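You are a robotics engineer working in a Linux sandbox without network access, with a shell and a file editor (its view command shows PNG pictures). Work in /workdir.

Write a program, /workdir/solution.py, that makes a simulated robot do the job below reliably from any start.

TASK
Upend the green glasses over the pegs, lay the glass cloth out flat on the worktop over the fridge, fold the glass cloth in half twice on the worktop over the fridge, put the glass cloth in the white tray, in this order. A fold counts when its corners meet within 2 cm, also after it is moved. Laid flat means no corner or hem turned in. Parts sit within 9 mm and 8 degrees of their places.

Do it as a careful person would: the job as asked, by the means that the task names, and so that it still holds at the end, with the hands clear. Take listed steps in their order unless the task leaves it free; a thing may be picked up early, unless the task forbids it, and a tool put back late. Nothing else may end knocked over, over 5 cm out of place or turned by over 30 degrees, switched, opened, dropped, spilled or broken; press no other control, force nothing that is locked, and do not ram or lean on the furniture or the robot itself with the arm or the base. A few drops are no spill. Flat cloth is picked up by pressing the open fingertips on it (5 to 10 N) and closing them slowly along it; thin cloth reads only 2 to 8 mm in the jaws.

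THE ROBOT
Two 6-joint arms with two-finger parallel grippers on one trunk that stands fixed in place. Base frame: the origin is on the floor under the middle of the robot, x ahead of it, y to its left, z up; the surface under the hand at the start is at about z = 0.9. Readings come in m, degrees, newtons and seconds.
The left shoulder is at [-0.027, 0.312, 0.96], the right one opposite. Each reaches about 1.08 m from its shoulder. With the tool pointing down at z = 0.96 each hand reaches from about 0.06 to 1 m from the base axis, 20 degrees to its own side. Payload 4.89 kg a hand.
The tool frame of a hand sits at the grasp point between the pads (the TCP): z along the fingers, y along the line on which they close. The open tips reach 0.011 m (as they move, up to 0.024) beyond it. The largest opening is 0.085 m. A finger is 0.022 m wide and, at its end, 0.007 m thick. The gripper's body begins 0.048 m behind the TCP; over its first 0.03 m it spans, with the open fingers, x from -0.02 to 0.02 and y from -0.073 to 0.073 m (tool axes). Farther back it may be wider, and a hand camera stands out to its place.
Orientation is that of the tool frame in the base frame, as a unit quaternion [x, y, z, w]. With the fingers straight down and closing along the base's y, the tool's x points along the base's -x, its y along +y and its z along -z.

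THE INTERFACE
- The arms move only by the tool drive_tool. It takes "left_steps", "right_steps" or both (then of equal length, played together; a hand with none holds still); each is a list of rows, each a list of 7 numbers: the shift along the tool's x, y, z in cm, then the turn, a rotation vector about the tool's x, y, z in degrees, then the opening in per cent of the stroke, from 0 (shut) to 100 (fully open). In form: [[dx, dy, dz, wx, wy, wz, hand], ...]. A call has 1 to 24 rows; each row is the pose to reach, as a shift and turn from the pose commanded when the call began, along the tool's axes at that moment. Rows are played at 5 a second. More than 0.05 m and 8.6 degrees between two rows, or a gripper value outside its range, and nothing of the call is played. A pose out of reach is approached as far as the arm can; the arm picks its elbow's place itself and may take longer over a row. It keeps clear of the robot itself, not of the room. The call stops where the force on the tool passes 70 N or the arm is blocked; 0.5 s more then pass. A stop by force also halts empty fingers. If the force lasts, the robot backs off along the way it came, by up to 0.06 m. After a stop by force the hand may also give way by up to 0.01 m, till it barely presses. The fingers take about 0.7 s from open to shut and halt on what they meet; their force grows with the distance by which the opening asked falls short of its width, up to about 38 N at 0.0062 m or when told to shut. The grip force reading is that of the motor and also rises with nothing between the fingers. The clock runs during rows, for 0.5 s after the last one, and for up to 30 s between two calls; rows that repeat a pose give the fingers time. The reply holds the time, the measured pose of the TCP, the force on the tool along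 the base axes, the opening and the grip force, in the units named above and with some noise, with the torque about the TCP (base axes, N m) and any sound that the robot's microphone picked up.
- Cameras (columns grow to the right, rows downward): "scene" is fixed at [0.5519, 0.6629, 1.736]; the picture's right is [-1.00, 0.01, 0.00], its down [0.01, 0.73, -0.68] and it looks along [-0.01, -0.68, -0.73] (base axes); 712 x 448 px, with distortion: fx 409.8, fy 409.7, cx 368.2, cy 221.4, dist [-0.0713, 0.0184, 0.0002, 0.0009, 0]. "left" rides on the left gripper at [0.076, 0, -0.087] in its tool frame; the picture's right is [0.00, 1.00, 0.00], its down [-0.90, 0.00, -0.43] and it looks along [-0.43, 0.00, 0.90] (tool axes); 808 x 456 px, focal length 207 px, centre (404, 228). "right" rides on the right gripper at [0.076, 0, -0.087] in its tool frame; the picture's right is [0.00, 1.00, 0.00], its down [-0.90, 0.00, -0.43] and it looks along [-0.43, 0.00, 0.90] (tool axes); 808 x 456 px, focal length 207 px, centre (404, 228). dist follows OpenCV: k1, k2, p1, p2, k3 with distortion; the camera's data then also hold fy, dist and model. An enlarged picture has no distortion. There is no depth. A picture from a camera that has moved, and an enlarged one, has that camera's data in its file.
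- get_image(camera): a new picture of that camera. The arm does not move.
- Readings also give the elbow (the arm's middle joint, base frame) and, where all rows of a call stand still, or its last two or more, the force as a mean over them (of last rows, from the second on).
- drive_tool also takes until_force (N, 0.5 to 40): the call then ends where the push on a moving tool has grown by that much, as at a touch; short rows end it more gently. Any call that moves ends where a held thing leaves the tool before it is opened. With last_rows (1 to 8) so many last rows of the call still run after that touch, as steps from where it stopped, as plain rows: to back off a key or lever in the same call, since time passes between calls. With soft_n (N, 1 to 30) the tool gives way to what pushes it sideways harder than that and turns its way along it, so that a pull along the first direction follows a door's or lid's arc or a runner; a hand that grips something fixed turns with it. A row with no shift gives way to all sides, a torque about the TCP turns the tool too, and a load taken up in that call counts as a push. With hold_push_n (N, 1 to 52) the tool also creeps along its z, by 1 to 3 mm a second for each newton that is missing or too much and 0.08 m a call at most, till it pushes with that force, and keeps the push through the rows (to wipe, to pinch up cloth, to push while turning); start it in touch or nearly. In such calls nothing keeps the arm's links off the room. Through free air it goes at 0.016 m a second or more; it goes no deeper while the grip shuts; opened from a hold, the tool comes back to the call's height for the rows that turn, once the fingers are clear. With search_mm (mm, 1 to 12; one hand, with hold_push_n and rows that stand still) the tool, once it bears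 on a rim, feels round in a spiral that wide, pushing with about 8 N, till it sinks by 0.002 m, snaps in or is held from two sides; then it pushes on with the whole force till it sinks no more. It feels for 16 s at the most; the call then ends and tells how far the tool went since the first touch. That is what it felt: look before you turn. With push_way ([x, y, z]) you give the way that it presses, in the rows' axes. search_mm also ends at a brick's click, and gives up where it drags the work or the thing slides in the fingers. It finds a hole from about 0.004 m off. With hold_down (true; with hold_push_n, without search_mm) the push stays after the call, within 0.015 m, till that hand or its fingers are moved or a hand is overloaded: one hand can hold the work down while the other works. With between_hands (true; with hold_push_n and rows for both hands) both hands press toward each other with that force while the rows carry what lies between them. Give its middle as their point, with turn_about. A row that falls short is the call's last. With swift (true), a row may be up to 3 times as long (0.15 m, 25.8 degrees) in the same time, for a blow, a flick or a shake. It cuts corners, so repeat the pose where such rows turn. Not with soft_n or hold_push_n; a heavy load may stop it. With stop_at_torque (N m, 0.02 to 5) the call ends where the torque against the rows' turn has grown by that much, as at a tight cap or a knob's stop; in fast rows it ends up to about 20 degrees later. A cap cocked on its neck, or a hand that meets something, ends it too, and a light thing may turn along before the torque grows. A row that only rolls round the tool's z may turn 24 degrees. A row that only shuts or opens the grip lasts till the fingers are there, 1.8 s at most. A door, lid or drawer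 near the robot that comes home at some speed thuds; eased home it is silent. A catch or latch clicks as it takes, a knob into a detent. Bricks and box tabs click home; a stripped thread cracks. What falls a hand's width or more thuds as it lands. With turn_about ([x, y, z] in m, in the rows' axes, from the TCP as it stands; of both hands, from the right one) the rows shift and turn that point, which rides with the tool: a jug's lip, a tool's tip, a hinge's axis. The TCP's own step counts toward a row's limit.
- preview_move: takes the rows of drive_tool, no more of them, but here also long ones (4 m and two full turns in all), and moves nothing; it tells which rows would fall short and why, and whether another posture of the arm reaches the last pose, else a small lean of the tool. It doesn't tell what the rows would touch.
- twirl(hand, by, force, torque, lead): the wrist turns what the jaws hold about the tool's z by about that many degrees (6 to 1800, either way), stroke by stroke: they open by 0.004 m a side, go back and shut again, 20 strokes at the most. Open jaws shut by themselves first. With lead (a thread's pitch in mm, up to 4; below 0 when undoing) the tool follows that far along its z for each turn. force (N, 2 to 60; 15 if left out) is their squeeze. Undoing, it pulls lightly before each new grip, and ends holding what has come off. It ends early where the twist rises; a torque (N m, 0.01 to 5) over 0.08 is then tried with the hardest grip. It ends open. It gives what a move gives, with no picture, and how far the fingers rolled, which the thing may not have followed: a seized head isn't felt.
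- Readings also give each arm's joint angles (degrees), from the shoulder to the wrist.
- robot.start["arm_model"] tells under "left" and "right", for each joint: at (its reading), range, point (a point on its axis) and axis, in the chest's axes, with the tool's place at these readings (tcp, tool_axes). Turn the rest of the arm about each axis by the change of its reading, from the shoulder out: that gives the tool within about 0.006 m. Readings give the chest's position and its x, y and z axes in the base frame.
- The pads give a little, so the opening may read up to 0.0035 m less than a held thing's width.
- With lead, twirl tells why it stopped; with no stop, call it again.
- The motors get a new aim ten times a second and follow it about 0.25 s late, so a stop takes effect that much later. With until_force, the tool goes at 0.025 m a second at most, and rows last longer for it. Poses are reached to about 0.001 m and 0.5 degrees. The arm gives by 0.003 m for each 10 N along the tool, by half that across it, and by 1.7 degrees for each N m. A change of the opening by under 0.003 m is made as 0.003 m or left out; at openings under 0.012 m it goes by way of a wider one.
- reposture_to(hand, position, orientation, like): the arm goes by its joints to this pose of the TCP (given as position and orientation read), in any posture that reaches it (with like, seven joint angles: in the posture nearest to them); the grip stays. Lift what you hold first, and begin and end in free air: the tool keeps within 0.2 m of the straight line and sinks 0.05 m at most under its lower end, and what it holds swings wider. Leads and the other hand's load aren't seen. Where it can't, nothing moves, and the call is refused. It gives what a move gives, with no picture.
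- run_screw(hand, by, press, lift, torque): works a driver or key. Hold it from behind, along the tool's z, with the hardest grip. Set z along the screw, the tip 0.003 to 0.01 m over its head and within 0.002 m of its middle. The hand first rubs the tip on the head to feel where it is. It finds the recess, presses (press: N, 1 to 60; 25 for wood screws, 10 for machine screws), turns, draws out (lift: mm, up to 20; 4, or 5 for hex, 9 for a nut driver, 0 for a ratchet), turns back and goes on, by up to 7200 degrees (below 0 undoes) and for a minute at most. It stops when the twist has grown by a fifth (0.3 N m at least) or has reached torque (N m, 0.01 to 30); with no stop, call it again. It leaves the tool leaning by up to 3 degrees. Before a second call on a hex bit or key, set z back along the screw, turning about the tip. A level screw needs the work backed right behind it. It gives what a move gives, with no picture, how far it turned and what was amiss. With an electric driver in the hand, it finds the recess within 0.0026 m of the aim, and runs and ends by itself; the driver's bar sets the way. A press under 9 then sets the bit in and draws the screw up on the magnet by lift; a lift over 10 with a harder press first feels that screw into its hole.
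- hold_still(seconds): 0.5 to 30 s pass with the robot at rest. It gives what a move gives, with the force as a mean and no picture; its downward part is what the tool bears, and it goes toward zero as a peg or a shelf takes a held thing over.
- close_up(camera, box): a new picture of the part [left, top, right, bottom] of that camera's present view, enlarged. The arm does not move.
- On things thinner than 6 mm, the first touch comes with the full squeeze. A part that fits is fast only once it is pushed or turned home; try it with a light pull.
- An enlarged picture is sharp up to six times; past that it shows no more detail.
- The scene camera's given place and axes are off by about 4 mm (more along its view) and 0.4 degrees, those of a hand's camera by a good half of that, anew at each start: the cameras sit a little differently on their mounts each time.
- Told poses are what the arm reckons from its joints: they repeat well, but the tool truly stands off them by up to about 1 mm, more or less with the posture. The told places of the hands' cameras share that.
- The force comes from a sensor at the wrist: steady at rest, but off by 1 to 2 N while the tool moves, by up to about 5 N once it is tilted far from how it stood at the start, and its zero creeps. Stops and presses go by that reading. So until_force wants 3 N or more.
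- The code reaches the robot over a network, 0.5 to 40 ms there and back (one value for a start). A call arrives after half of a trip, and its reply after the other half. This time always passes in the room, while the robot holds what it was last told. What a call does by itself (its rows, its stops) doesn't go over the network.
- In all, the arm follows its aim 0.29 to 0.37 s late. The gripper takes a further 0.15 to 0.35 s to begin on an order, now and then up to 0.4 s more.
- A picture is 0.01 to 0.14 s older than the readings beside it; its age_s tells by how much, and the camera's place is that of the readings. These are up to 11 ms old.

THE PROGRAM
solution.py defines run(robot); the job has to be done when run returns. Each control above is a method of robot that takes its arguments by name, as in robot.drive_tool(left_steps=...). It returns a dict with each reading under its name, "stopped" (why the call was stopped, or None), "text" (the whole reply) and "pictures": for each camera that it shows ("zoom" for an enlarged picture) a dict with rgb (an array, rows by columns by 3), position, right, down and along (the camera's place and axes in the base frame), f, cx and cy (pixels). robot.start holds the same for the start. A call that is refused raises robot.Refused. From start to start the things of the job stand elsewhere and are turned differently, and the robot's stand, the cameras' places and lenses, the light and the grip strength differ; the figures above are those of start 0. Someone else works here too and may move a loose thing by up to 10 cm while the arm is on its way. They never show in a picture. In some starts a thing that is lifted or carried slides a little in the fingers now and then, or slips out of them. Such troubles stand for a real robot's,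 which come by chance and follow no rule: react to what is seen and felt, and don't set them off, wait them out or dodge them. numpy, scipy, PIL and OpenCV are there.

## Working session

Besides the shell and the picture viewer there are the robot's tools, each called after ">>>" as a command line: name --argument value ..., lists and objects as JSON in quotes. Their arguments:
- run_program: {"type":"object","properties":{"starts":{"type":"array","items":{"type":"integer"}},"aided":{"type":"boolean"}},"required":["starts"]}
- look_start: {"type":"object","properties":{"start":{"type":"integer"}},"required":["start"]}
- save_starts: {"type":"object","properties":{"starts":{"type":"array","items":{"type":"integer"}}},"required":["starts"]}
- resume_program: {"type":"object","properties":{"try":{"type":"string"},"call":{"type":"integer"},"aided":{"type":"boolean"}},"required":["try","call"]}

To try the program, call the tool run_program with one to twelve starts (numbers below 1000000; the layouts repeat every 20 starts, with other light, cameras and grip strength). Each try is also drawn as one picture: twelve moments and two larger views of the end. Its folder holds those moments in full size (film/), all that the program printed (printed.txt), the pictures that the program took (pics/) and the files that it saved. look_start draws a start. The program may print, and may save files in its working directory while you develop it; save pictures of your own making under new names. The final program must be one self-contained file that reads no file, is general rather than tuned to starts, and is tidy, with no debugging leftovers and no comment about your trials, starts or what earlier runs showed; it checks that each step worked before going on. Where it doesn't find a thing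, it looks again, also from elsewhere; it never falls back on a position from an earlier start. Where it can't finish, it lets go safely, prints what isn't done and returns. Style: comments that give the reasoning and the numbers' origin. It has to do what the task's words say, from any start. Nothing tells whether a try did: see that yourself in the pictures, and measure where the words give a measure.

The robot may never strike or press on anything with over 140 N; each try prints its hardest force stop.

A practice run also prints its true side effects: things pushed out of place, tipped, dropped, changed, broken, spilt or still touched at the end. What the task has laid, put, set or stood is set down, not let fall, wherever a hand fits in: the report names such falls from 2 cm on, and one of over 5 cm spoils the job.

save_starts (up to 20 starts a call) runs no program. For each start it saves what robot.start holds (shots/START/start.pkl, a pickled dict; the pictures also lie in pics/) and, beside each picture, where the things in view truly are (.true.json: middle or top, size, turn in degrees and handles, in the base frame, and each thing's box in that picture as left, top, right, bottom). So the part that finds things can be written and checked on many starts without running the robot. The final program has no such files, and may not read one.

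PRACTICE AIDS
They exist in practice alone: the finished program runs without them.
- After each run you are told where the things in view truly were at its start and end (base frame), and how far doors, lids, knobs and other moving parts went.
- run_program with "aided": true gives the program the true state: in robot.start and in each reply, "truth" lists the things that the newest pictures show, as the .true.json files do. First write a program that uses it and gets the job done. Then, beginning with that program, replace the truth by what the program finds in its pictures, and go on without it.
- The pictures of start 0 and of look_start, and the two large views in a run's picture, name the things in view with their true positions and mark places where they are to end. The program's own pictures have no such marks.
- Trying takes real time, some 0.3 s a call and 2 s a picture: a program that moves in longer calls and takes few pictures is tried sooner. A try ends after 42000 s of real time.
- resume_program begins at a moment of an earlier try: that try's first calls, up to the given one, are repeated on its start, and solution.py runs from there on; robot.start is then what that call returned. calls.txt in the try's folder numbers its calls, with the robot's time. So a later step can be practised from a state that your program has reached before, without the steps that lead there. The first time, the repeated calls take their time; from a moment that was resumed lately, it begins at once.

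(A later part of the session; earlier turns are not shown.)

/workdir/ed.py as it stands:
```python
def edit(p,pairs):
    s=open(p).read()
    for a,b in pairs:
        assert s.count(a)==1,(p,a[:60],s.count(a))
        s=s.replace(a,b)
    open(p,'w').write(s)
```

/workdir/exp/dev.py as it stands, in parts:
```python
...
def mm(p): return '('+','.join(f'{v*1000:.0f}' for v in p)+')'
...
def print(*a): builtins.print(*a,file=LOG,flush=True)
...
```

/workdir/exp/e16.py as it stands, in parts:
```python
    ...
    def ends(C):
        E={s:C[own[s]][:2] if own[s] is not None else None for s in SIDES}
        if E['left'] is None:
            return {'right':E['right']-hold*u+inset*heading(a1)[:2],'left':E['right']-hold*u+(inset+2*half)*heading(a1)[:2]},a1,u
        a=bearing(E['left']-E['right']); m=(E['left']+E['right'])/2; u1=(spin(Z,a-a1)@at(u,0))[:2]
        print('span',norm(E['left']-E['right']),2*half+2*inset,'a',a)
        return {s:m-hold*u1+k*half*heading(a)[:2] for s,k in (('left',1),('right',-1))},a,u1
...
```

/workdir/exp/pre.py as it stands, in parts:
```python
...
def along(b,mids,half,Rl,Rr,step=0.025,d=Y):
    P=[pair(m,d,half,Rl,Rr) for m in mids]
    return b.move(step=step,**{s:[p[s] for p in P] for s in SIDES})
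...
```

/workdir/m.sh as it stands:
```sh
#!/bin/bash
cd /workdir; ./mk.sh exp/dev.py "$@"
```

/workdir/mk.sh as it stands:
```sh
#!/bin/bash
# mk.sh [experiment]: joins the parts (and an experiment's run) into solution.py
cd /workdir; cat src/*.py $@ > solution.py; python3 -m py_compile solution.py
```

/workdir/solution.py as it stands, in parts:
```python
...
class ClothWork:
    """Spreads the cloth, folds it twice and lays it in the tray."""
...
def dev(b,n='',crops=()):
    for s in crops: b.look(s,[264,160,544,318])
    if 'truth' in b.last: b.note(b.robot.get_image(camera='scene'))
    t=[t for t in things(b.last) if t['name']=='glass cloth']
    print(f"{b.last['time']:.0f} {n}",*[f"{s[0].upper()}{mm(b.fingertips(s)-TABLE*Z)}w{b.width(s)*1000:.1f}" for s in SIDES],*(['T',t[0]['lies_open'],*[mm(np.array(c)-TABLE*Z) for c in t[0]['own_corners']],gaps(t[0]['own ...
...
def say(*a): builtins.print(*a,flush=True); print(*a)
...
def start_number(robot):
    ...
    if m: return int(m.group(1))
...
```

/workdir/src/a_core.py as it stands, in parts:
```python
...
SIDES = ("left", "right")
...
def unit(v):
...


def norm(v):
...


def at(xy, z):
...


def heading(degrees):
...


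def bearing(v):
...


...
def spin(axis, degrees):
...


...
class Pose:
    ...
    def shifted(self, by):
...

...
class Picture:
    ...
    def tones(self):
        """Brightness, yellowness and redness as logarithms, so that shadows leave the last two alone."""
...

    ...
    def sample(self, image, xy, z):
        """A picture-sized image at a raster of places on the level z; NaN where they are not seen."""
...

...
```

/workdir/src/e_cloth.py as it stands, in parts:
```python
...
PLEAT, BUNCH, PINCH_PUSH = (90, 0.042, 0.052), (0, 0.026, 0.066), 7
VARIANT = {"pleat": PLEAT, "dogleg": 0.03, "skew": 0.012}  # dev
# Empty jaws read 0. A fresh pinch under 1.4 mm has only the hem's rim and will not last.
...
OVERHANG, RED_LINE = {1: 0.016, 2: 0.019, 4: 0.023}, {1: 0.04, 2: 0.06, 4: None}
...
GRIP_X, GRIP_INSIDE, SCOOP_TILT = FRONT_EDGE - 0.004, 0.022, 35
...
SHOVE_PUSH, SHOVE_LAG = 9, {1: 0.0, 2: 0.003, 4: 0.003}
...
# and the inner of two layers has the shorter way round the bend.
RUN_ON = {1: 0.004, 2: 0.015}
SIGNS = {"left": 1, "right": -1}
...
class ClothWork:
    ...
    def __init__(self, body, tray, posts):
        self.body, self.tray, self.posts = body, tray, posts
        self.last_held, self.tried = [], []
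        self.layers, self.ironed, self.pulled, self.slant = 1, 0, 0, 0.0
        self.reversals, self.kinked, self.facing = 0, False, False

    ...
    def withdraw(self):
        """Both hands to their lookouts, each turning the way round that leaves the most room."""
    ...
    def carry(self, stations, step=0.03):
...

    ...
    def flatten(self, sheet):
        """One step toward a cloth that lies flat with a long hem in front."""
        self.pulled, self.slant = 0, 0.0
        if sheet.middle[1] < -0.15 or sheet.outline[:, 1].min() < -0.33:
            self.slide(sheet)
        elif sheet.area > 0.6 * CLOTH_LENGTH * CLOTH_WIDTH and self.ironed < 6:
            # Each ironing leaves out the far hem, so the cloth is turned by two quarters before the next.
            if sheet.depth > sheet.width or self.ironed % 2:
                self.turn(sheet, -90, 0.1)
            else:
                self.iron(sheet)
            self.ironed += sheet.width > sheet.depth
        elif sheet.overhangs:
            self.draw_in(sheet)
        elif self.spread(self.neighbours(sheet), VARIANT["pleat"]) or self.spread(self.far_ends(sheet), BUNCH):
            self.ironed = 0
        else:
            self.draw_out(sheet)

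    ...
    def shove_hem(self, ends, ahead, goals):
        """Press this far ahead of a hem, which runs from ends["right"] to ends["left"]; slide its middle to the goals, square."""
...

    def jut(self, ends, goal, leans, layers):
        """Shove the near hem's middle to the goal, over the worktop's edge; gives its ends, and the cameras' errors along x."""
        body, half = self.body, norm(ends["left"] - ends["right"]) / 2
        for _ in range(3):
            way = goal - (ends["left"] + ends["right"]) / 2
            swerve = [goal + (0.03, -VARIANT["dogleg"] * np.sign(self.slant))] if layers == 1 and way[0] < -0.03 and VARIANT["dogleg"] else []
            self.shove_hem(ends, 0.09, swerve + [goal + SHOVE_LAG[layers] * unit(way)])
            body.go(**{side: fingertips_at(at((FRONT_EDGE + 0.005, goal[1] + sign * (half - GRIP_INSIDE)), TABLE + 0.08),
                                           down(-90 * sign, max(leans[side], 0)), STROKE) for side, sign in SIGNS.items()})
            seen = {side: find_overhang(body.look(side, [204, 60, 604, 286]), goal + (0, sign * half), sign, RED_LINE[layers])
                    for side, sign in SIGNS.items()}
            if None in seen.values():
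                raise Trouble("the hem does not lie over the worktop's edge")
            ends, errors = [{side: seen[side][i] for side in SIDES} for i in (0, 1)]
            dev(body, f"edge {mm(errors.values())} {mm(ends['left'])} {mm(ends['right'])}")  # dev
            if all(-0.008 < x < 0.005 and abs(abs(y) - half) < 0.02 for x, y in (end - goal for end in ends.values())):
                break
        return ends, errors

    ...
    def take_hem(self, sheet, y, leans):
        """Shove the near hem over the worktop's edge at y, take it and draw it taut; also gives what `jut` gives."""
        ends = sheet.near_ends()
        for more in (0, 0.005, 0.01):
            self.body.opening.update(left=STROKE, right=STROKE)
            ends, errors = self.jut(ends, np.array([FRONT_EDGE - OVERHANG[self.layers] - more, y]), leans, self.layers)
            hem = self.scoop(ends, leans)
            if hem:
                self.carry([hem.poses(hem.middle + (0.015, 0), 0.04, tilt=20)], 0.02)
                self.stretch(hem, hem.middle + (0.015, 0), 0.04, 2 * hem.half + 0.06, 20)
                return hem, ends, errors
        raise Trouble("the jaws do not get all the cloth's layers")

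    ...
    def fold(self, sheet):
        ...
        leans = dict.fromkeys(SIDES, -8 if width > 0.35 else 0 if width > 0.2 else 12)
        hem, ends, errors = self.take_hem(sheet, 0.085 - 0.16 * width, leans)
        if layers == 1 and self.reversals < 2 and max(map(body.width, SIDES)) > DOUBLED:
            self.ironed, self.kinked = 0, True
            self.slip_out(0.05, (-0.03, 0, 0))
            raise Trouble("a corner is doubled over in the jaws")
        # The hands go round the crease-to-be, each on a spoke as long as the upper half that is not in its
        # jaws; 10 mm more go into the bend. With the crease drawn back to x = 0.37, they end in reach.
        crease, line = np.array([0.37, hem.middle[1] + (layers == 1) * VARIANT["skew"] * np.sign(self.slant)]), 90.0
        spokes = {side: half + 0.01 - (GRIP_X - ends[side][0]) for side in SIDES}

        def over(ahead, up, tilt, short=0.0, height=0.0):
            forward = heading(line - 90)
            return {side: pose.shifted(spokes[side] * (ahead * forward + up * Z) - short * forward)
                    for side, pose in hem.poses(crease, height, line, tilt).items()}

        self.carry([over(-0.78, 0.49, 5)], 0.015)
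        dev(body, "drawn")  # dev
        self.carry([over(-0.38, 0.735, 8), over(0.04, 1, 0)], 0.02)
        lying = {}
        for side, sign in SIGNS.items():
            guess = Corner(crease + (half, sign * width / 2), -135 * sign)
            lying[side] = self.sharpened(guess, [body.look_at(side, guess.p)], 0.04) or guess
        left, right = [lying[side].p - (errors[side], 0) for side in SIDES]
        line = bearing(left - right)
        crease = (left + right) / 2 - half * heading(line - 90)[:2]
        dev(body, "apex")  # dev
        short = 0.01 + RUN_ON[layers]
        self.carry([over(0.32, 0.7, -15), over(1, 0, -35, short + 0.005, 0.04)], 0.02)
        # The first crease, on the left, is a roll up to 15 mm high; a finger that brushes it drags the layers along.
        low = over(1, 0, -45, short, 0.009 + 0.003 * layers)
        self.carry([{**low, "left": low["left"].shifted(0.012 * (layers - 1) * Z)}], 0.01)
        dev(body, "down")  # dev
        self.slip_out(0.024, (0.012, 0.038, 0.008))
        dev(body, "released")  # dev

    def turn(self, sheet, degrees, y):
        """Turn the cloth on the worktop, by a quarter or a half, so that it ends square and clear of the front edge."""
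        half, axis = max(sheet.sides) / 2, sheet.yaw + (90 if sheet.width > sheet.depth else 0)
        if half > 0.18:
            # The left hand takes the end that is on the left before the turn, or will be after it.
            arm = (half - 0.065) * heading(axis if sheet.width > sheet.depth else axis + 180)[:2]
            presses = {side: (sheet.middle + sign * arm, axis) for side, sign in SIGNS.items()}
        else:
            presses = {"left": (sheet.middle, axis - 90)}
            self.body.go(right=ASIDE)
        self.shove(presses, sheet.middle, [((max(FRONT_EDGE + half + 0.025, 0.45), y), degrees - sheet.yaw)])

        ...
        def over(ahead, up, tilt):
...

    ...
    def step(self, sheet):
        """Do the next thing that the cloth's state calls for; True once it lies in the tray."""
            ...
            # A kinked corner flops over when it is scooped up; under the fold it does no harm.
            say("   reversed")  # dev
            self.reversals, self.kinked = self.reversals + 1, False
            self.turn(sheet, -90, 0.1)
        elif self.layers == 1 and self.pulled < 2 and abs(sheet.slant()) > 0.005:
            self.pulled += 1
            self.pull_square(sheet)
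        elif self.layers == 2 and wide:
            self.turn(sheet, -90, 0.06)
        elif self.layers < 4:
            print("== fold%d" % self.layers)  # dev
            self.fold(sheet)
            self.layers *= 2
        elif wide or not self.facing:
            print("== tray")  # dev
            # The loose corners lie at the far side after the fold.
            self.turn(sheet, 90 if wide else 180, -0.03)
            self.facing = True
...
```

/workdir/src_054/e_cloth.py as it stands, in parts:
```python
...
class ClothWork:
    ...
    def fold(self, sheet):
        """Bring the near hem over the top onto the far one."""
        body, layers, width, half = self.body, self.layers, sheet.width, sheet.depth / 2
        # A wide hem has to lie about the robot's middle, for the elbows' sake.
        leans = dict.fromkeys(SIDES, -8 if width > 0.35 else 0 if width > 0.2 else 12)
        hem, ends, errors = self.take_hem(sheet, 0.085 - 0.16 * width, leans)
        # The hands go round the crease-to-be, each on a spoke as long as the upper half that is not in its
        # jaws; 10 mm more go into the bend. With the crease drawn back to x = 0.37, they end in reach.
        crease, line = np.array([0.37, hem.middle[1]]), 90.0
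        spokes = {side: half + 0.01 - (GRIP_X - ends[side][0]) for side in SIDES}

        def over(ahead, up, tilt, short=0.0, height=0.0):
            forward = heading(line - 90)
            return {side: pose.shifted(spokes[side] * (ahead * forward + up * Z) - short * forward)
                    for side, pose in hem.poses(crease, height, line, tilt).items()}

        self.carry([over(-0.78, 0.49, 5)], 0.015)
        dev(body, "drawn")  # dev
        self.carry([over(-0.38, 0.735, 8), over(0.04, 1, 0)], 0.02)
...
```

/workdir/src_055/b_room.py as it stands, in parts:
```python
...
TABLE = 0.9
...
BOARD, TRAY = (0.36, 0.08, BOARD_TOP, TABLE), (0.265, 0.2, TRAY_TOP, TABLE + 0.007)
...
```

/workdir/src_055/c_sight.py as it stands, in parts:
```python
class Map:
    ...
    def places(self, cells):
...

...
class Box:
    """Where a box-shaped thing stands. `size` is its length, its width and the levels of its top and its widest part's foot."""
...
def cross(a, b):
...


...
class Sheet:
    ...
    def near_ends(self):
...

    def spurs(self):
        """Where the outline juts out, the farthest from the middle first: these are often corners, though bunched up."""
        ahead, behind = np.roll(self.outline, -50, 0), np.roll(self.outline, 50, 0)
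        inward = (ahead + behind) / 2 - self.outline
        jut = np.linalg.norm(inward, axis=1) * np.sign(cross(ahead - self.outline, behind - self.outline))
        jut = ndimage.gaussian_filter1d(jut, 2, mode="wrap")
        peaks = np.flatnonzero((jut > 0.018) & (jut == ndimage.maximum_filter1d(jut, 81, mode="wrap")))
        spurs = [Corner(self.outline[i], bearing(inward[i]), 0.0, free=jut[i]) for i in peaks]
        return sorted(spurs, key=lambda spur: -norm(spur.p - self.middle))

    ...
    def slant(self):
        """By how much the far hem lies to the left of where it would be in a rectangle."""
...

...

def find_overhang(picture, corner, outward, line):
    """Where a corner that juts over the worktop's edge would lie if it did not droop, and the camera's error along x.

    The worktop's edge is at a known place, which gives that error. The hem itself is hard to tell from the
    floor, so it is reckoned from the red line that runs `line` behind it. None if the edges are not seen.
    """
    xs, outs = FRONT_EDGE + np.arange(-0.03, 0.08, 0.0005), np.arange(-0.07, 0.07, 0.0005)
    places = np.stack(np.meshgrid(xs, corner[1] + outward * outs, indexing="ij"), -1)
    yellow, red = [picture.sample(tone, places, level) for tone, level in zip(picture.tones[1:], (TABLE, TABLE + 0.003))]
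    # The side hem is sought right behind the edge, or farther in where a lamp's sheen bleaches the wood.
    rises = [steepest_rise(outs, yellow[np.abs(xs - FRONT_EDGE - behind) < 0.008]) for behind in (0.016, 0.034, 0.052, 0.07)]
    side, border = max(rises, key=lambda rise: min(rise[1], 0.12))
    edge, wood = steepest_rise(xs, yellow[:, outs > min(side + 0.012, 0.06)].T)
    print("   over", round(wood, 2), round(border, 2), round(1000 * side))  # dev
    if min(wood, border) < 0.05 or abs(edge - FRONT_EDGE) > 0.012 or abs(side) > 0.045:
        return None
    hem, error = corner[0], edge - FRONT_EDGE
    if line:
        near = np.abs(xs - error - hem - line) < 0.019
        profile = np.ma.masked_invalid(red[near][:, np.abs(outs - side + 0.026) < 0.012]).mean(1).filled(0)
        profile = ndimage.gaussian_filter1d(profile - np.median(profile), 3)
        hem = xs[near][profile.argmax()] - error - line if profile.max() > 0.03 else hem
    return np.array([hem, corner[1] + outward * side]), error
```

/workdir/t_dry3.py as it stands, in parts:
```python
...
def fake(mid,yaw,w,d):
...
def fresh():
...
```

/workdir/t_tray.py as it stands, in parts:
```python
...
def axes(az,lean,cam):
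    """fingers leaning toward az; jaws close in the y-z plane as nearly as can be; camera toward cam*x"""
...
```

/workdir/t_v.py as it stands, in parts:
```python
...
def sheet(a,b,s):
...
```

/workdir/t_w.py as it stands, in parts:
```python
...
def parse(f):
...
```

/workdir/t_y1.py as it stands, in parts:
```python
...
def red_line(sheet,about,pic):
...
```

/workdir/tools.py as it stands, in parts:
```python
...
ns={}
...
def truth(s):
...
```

```bash
cd /workdir && cat > /tmp/p.py <<'E'
from ed import edit
edit('src/c_sight.py',[('''    def spurs(self):
''','''    def red_line(self, about):
        """How far behind the near hem the red line runs that is about this far from it; the pattern is off centre."""
        forward, picture = heading(self.yaw)[:2], self.pictures[0]
        ahead, aside = (self.outline - self.ends[0].p) @ forward, cross(forward, self.outline - self.middle)
        hem = self.outline[(ahead < 0.015) & (np.abs(aside) < self.width / 2 - 0.025)]
        behind = about + np.arange(-0.012, 0.012, 0.0005)
        line = reddest(behind, picture.sample(picture.tones[2], hem[:, None] + behind[:, None] * forward, TABLE + 0.003)) if len(hem) else None
        return line or about

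    def spurs(self):
'''),
('''def find_overhang(''','''def reddest(places, lines):
    """Where the rows of `lines` cross a red line, or None."""
    profile = np.ma.masked_invalid(lines).mean(0).filled(0)
    profile = ndimage.gaussian_filter1d(profile - np.median(profile), 3)
    return float(places[profile.argmax()]) if profile.max() > 0.03 else None


def find_overhang('''),
('''        profile = np.ma.masked_invalid(red[near][:, np.abs(outs - side + 0.026) < 0.012]).mean(1).filled(0)
        profile = ndimage.gaussian_filter1d(profile - np.median(profile), 3)
        hem = xs[near][profile.argmax()] - error - line if profile.max() > 0.03 else hem
''','''        seen = reddest(xs[near], red[near][:, np.abs(outs - side + 0.026) < 0.012].T)
        hem = seen - error - line if seen else hem
''')])
edit('src/e_cloth.py',[
('VARIANT = {"pleat": PLEAT, "dogleg": 0.03, "skew": 0.012}  # dev','VARIANT = {"extra": 0.01}  # dev'),
('VARIANT["pleat"]','PLEAT'),
('RUN_ON = {1: 0.004, 2: 0.015}','RUN_ON = {1: 0.001, 2: 0.015}'),
('def jut(self, ends, goal, leans, layers):','def jut(self, ends, goal, leans, line):'),
('''            swerve = [goal + (0.03, -VARIANT["dogleg"] * np.sign(self.slant))] if layers == 1 and way[0] < -0.03 and VARIANT["dogleg"] else []
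            self.shove_hem(ends, 0.09, swerve + [goal + SHOVE_LAG[layers] * unit(way)])
''','''            self.shove_hem(ends, 0.09, [goal + SHOVE_LAG[self.layers] * unit(way)])
'''),
('goal + (0, sign * half), sign, RED_LINE[layers])','goal + (0, sign * half), sign, line)'),
('''        ends = sheet.near_ends()
        for more''','''        ends, line = sheet.near_ends(), RED_LINE[self.layers] and sheet.red_line(RED_LINE[self.layers])
        print("   line", line)  # dev
        for more'''),
('y]), leans, self.layers)','y]), leans, line)'),
('''hem.middle[1] + (layers == 1) * VARIANT["skew"] * np.sign(self.slant)]), 90.0
        spokes = {side: half + 0.01 - (GRIP_X - ends[side][0]) for side in SIDES}
''','''hem.middle[1]]), 90.0
        spokes = {side: half + (0.01 if layers == 1 else VARIANT["extra"]) - (GRIP_X - ends[side][0]) for side in SIDES}
'''),
('''        line = bearing(left - right)
        crease = (left + right) / 2 - half * heading(line - 90)[:2]
''','''        line, across = bearing(left - right), unit(left - right)
        if layers == 1:
            # The weave keeps some 7 mm of slant. Chasing it in full would twist the lower half round; left as it
            # is, it makes the upper layer short at one end, which the second fold makes up for.
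            aside = (left + right - 2 * crease) / 2 @ across
            self.short_end = 1 if self.slant + aside > 0 else -1
            aside = -0.4 * aside - 0.003 * self.short_end
        else:
            # The loose corners show where the side is; at the other side the first crease's roll blurs it.
            aside = self.short_end * (norm(left - right) / 2 - GRIP_INSIDE - hem.half + 0.002)
        print("   aside", round(1000 * aside), self.short_end)  # dev
        crease = (left + right) / 2 - half * heading(line - 90)[:2] + aside * across
'''),
('''        # The first crease, on the left, is a roll up to 15 mm high; a finger that brushes it drags the layers along.
        low = over(1, 0, -45, short, 0.009 + 0.003 * layers)
        self.carry([{**low, "left": low["left"].shifted(0.012 * (layers - 1) * Z)}], 0.01)
''','''        # The first crease is a roll up to 15 mm high; a finger that brushes it drags the layers along.
        low, roll = over(1, 0, -45, short, 0.009 + 0.003 * layers), SIDES[self.short_end > 0]
        self.carry([{**low, roll: low[roll].shifted(0.012 * (layers - 1) * Z)}], 0.01)
'''),
('self.layers, self.ironed, self.pulled, self.slant = 1, 0, 0, 0.0','self.layers, self.ironed, self.pulled, self.slant, self.short_end = 1, 0, 0, 0.0, -1'),
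('''            presses = {side: (sheet.middle + sign * arm, axis) for side, sign in SIGNS.items()}
''','''            presses = {side: (sheet.middle + sign * arm, axis - 180 * (degrees > 0)) for side, sign in SIGNS.items()}
'''),
('''            self.turn(sheet, -90, 0.06)
''','''            # The end where the upper layer is short comes to the front: inside the bend that layer gains 9 mm.
            self.turn(sheet, 90 * self.short_end, 0.06 + 0.02 * (self.short_end > 0))
'''),
])
E
python3 /tmp/p.py; cat > t_y2.py <<'E'
from t_dry3 import *
import tools
ns['say']=print
ns['find_overhang']=lambda p,c,s,l:(c,0.0); ns['find_tray']=lambda p,k=None:k
def mk():
    R,B,W=fresh(); W.curls_up=lambda s:False; W.lies_in_tray=lambda:True; W.reversals=2; B.look_at=lambda *a:None; B.width=lambda s:max(.004,B.last[s+'_width']); W.tray=Box(TRAY,.47,-.485,0); R.hold_still=lambda seconds:{}; return R,B,W
def F(*a):
    S=fake(*a); S.red_line=lambda x:x; return S
for sl in (.001,-.001):
  R,B,W=mk(); W.slant=sl
  flat=F((.51,.06),0,.435,.305); flat.is_flat=lambda:True; flat.slant=lambda:0
  for S in (flat,F((.45,.02),0,.435,.155),F((.54,.08),0,.155,.435),F((.47,.06),0,.155,.218)):
    W.withdraw(); R.least=1; print(W.layers,W.step(S),round(R.least,3),W.short_end)
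# clearance of the strip's corners to the board
for y in (.06,.08,.1):
  g=[]
  for s in range(20):
    b=tools.truth(s)['board']; bx=Box(BOARD,*b['centre'][:2],b['turn'] if 'turn' in b else b['yaw'])
    least=1
    for t in np.linspace(0,1,30):
        c=np.array([.45,.02])*(1-t)+np.array([.543,y])*t
        for e in ((.08,-.222),(-.08,-.222)):
            p=c+(spin(Z,90*t)@at(e,0))[:2]; d=np.abs((p-bx.middle)@bx.axes.T)-np.array(BOARD[:2])/2; least=min(least,norm(np.maximum(d,0)))
    g.append(round(least*1000))
  print(y,sorted(g)[:6])
E
python3 t_y2.py 2>&1 | grep -v "^   \|^[0-9]* [a-z]* *L\|^==" | tail -20
```

```text
1 False 0.139 1
2 False 0.121 1
2 False 0.034 1
4 False 0.153 1
1 False 0.139 -1
2 False 0.111 -1
2 False 0.034 -1
4 False 0.153 -1
0.06 [20, 42, 44, 55, 56, 57]
0.08 [31, 53, 56, 66, 66, 68]
0.1 [42, 63, 66, 77, 77, 78]
```

```bash
cd /workdir && cat > exp/e41.py <<'E'
whole=run
def run(robot):
    n=start_number(robot); VARIANT.update(turns=22,extra=(.002,.008,.014)[n%3])
    old=ClothWork.finish
    def finish(self):
        print('== flat')
        try: old(self)
        except Exception as e:
            say('TROUBLE',repr(e)[:100],round(self.body.last['time'])); print(traceback.format_exc()[-900:]); print(self.body.last['text'][:300]); dev(self.body,'trouble'); raise
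    ClothWork.finish=finish
    whole(robot)
E
cat > t_w3.py <<'E'
# pair offsets in the packet's frame: a = toward the open long hems, b = toward the open short hems (mm)
# S = pair that stays (layer 2 - layer 1), M = pair that is moved (layer 3 - layer 4), U = mean of M - mean of S
from t_w import *
def layers(P):
    g=lambda sec,n,i=0:(lambda L:L[i] if L and -len(L)<=i<len(L) else None)([e for e in P if e['sec']==sec and e['n'].startswith(n)])
    e=g('fold1','edge',-1)
    if not e or not g('fold1','released'): return None,None,None
    top=np.argsort(e['C'][:,0])[:2]; TL,TR=top[np.argsort(-e['C'][top,1])]; BL,BR=3-TL,3-TR
    A=[x['text'].split() for x in P if x['sec']=='fold1' and x['n']=='#' and x['text'].startswith('aside')]
    m=int(A[-1][2]) if A else -1
    return g,m,([BR,TR,TL,BL] if m>0 else [BL,TL,TR,BR])
def row(d):
    P=parse(d+'/log.txt'); g,m,o=layers(P)
    if not g: return
    out=[]
    for name,M,a,bs,bm in (('f1',g('fold1','survey'),(1,0),(0,-m),(0,m)),('turn',g('fold1','survey',1),(0,m),(1,0),(-1,0)),('scoop',g('fold2','scooped'),(0,m),(1,0),(-1,0)),('down',g('fold2','down'),(0,m),(1,0),(1,0)),('f2',g('fold2','survey'),(0,m),(1,0),(1,0)),('turn2',g('tray','survey'),(0,-m),(-1,0),(-1,0)),('scoop2',g('tray','scooped'),(0,-m),(-1,0),(-1,0)),('laid',g('tray','laid'),(0,-m),(-1,0),(-1,0)),('end',g('tray','end'),(0,-m),(-1,0),(-1,0))):
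        if not M or M['C'] is None or (len(sys.argv)>2 and name not in sys.argv[2].split(',')): continue
        C=M['C'][o]; f=lambda w,b:f"{w[:2]@a:3.0f},{w[:2]@b:3.0f}"
        s=f"{name} S{f(C[1]-C[0],bs)} M{f(C[2]-C[3],bm)}"
        if bs==bm: s+=f" U{f(C[2:].mean(0)-C[:2].mean(0),bs)} max {max(np.linalg.norm(C[i]-C[j]) for i in range(4) for j in range(i)):.0f}"
        out.append(s)
    print(d.split('start')[1],m,'c',o[0],' | '.join(out))
if __name__=='__main__':
  for d in sorted(glob.glob(f'runs/{int(sys.argv[1]):03d}_*'),key=lambda d:int(d.split('start')[1])): row(d)
E
cat > t_w5.py <<'E'
# fold 2 in detail: layers 1 (bottom) .. 4 (top), loose corners; y is toward the loose side
from t_w3 import *
for d in sorted(glob.glob(f'runs/{int(sys.argv[1]):03d}_*'),key=lambda d:int(d.split('start')[1])):
    P=parse(d+'/log.txt'); g,m,o=layers(P)
    if not g or not g('fold2','released'): continue
    h='L' if m>0 else 'R'; k=int(m<0); f=np.array([1,m])
    E,S,A,D,R=g('fold2','edge',-1),g('fold2','scooped'),g('fold2','apex'),g('fold2','down'),g('fold2','survey')
    est=[eval(x) for x in re.findall(r'\(.*?\)',E['n'])]
    tips=[eval(re.findall(r'\(.*?\)',x['text'])[1]) for x in P if x['sec']=='fold2' and x['n']=='#' and x['text'].startswith('tip')]
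    bite=lambda M,i:round(float(np.hypot(*(M['C'][o[i]]-M[h])[[0,2]])))
    print(d.split('start')[1],'est',294-est[1+k][0],294-est[2-k][0],'bite3,4',bite(S,2),bite(S,3),'lat',(D['C'][o[2:]]-D[h])[:,1]*m,
      '| tip err',(np.array(tips[k])-(est[0][k],0)-(A['C'][o[:2],:2]*f).max(0)*f)*f,'slid',(D['C']-A['C'])[o[0],:2]*f,'| after -H x',R['C'][o,0]-D[h][0],'y',(R['C'][o,1]-D[h][1])*m)
E
python3 t_w3.py 55 f1,f2,end | head -3; python3 t_w5.py 55 | head -2; ./m.sh exp/e41.py && python3 -c "import ast;ast.parse(open('solution.py').read())"; cp -r src src_056
```

```text
84 -1 c 2 f1 S -5, -3 M  7,  1 | f2 S -2, -5 M  4, 10 U-13, 10 max 20 | end S -3, -3 M -1, 15 U-13,  8 max 21
85 -1 c 2 f1 S -4, -5 M  7,  3 | f2 S -3, -6 M  5,  8 U -9,  1 max 17 | end S -5, -5 M -3, 15 U-11,  2 max 17
86 -1 c 2 f1 S -4, -1 M 10, -2 | f2 S -3, -4 M 14,  7 U-12, 10 max 25 | end S -1,  0 M 12, 10 U-14, 19 max 26
84 est 19 14 bite3,4 27 23 lat [22 14] | tip err [-2  0] slid [-1  0] | after -H x [35 30 47 37] y [28 26 16 12]
85 est 16 11 bite3,4 24 18 lat [24 16] | tip err [-4  0] slid [-5 -2] | after -H x [30 24 32 24] y [29 26 21 16]
```

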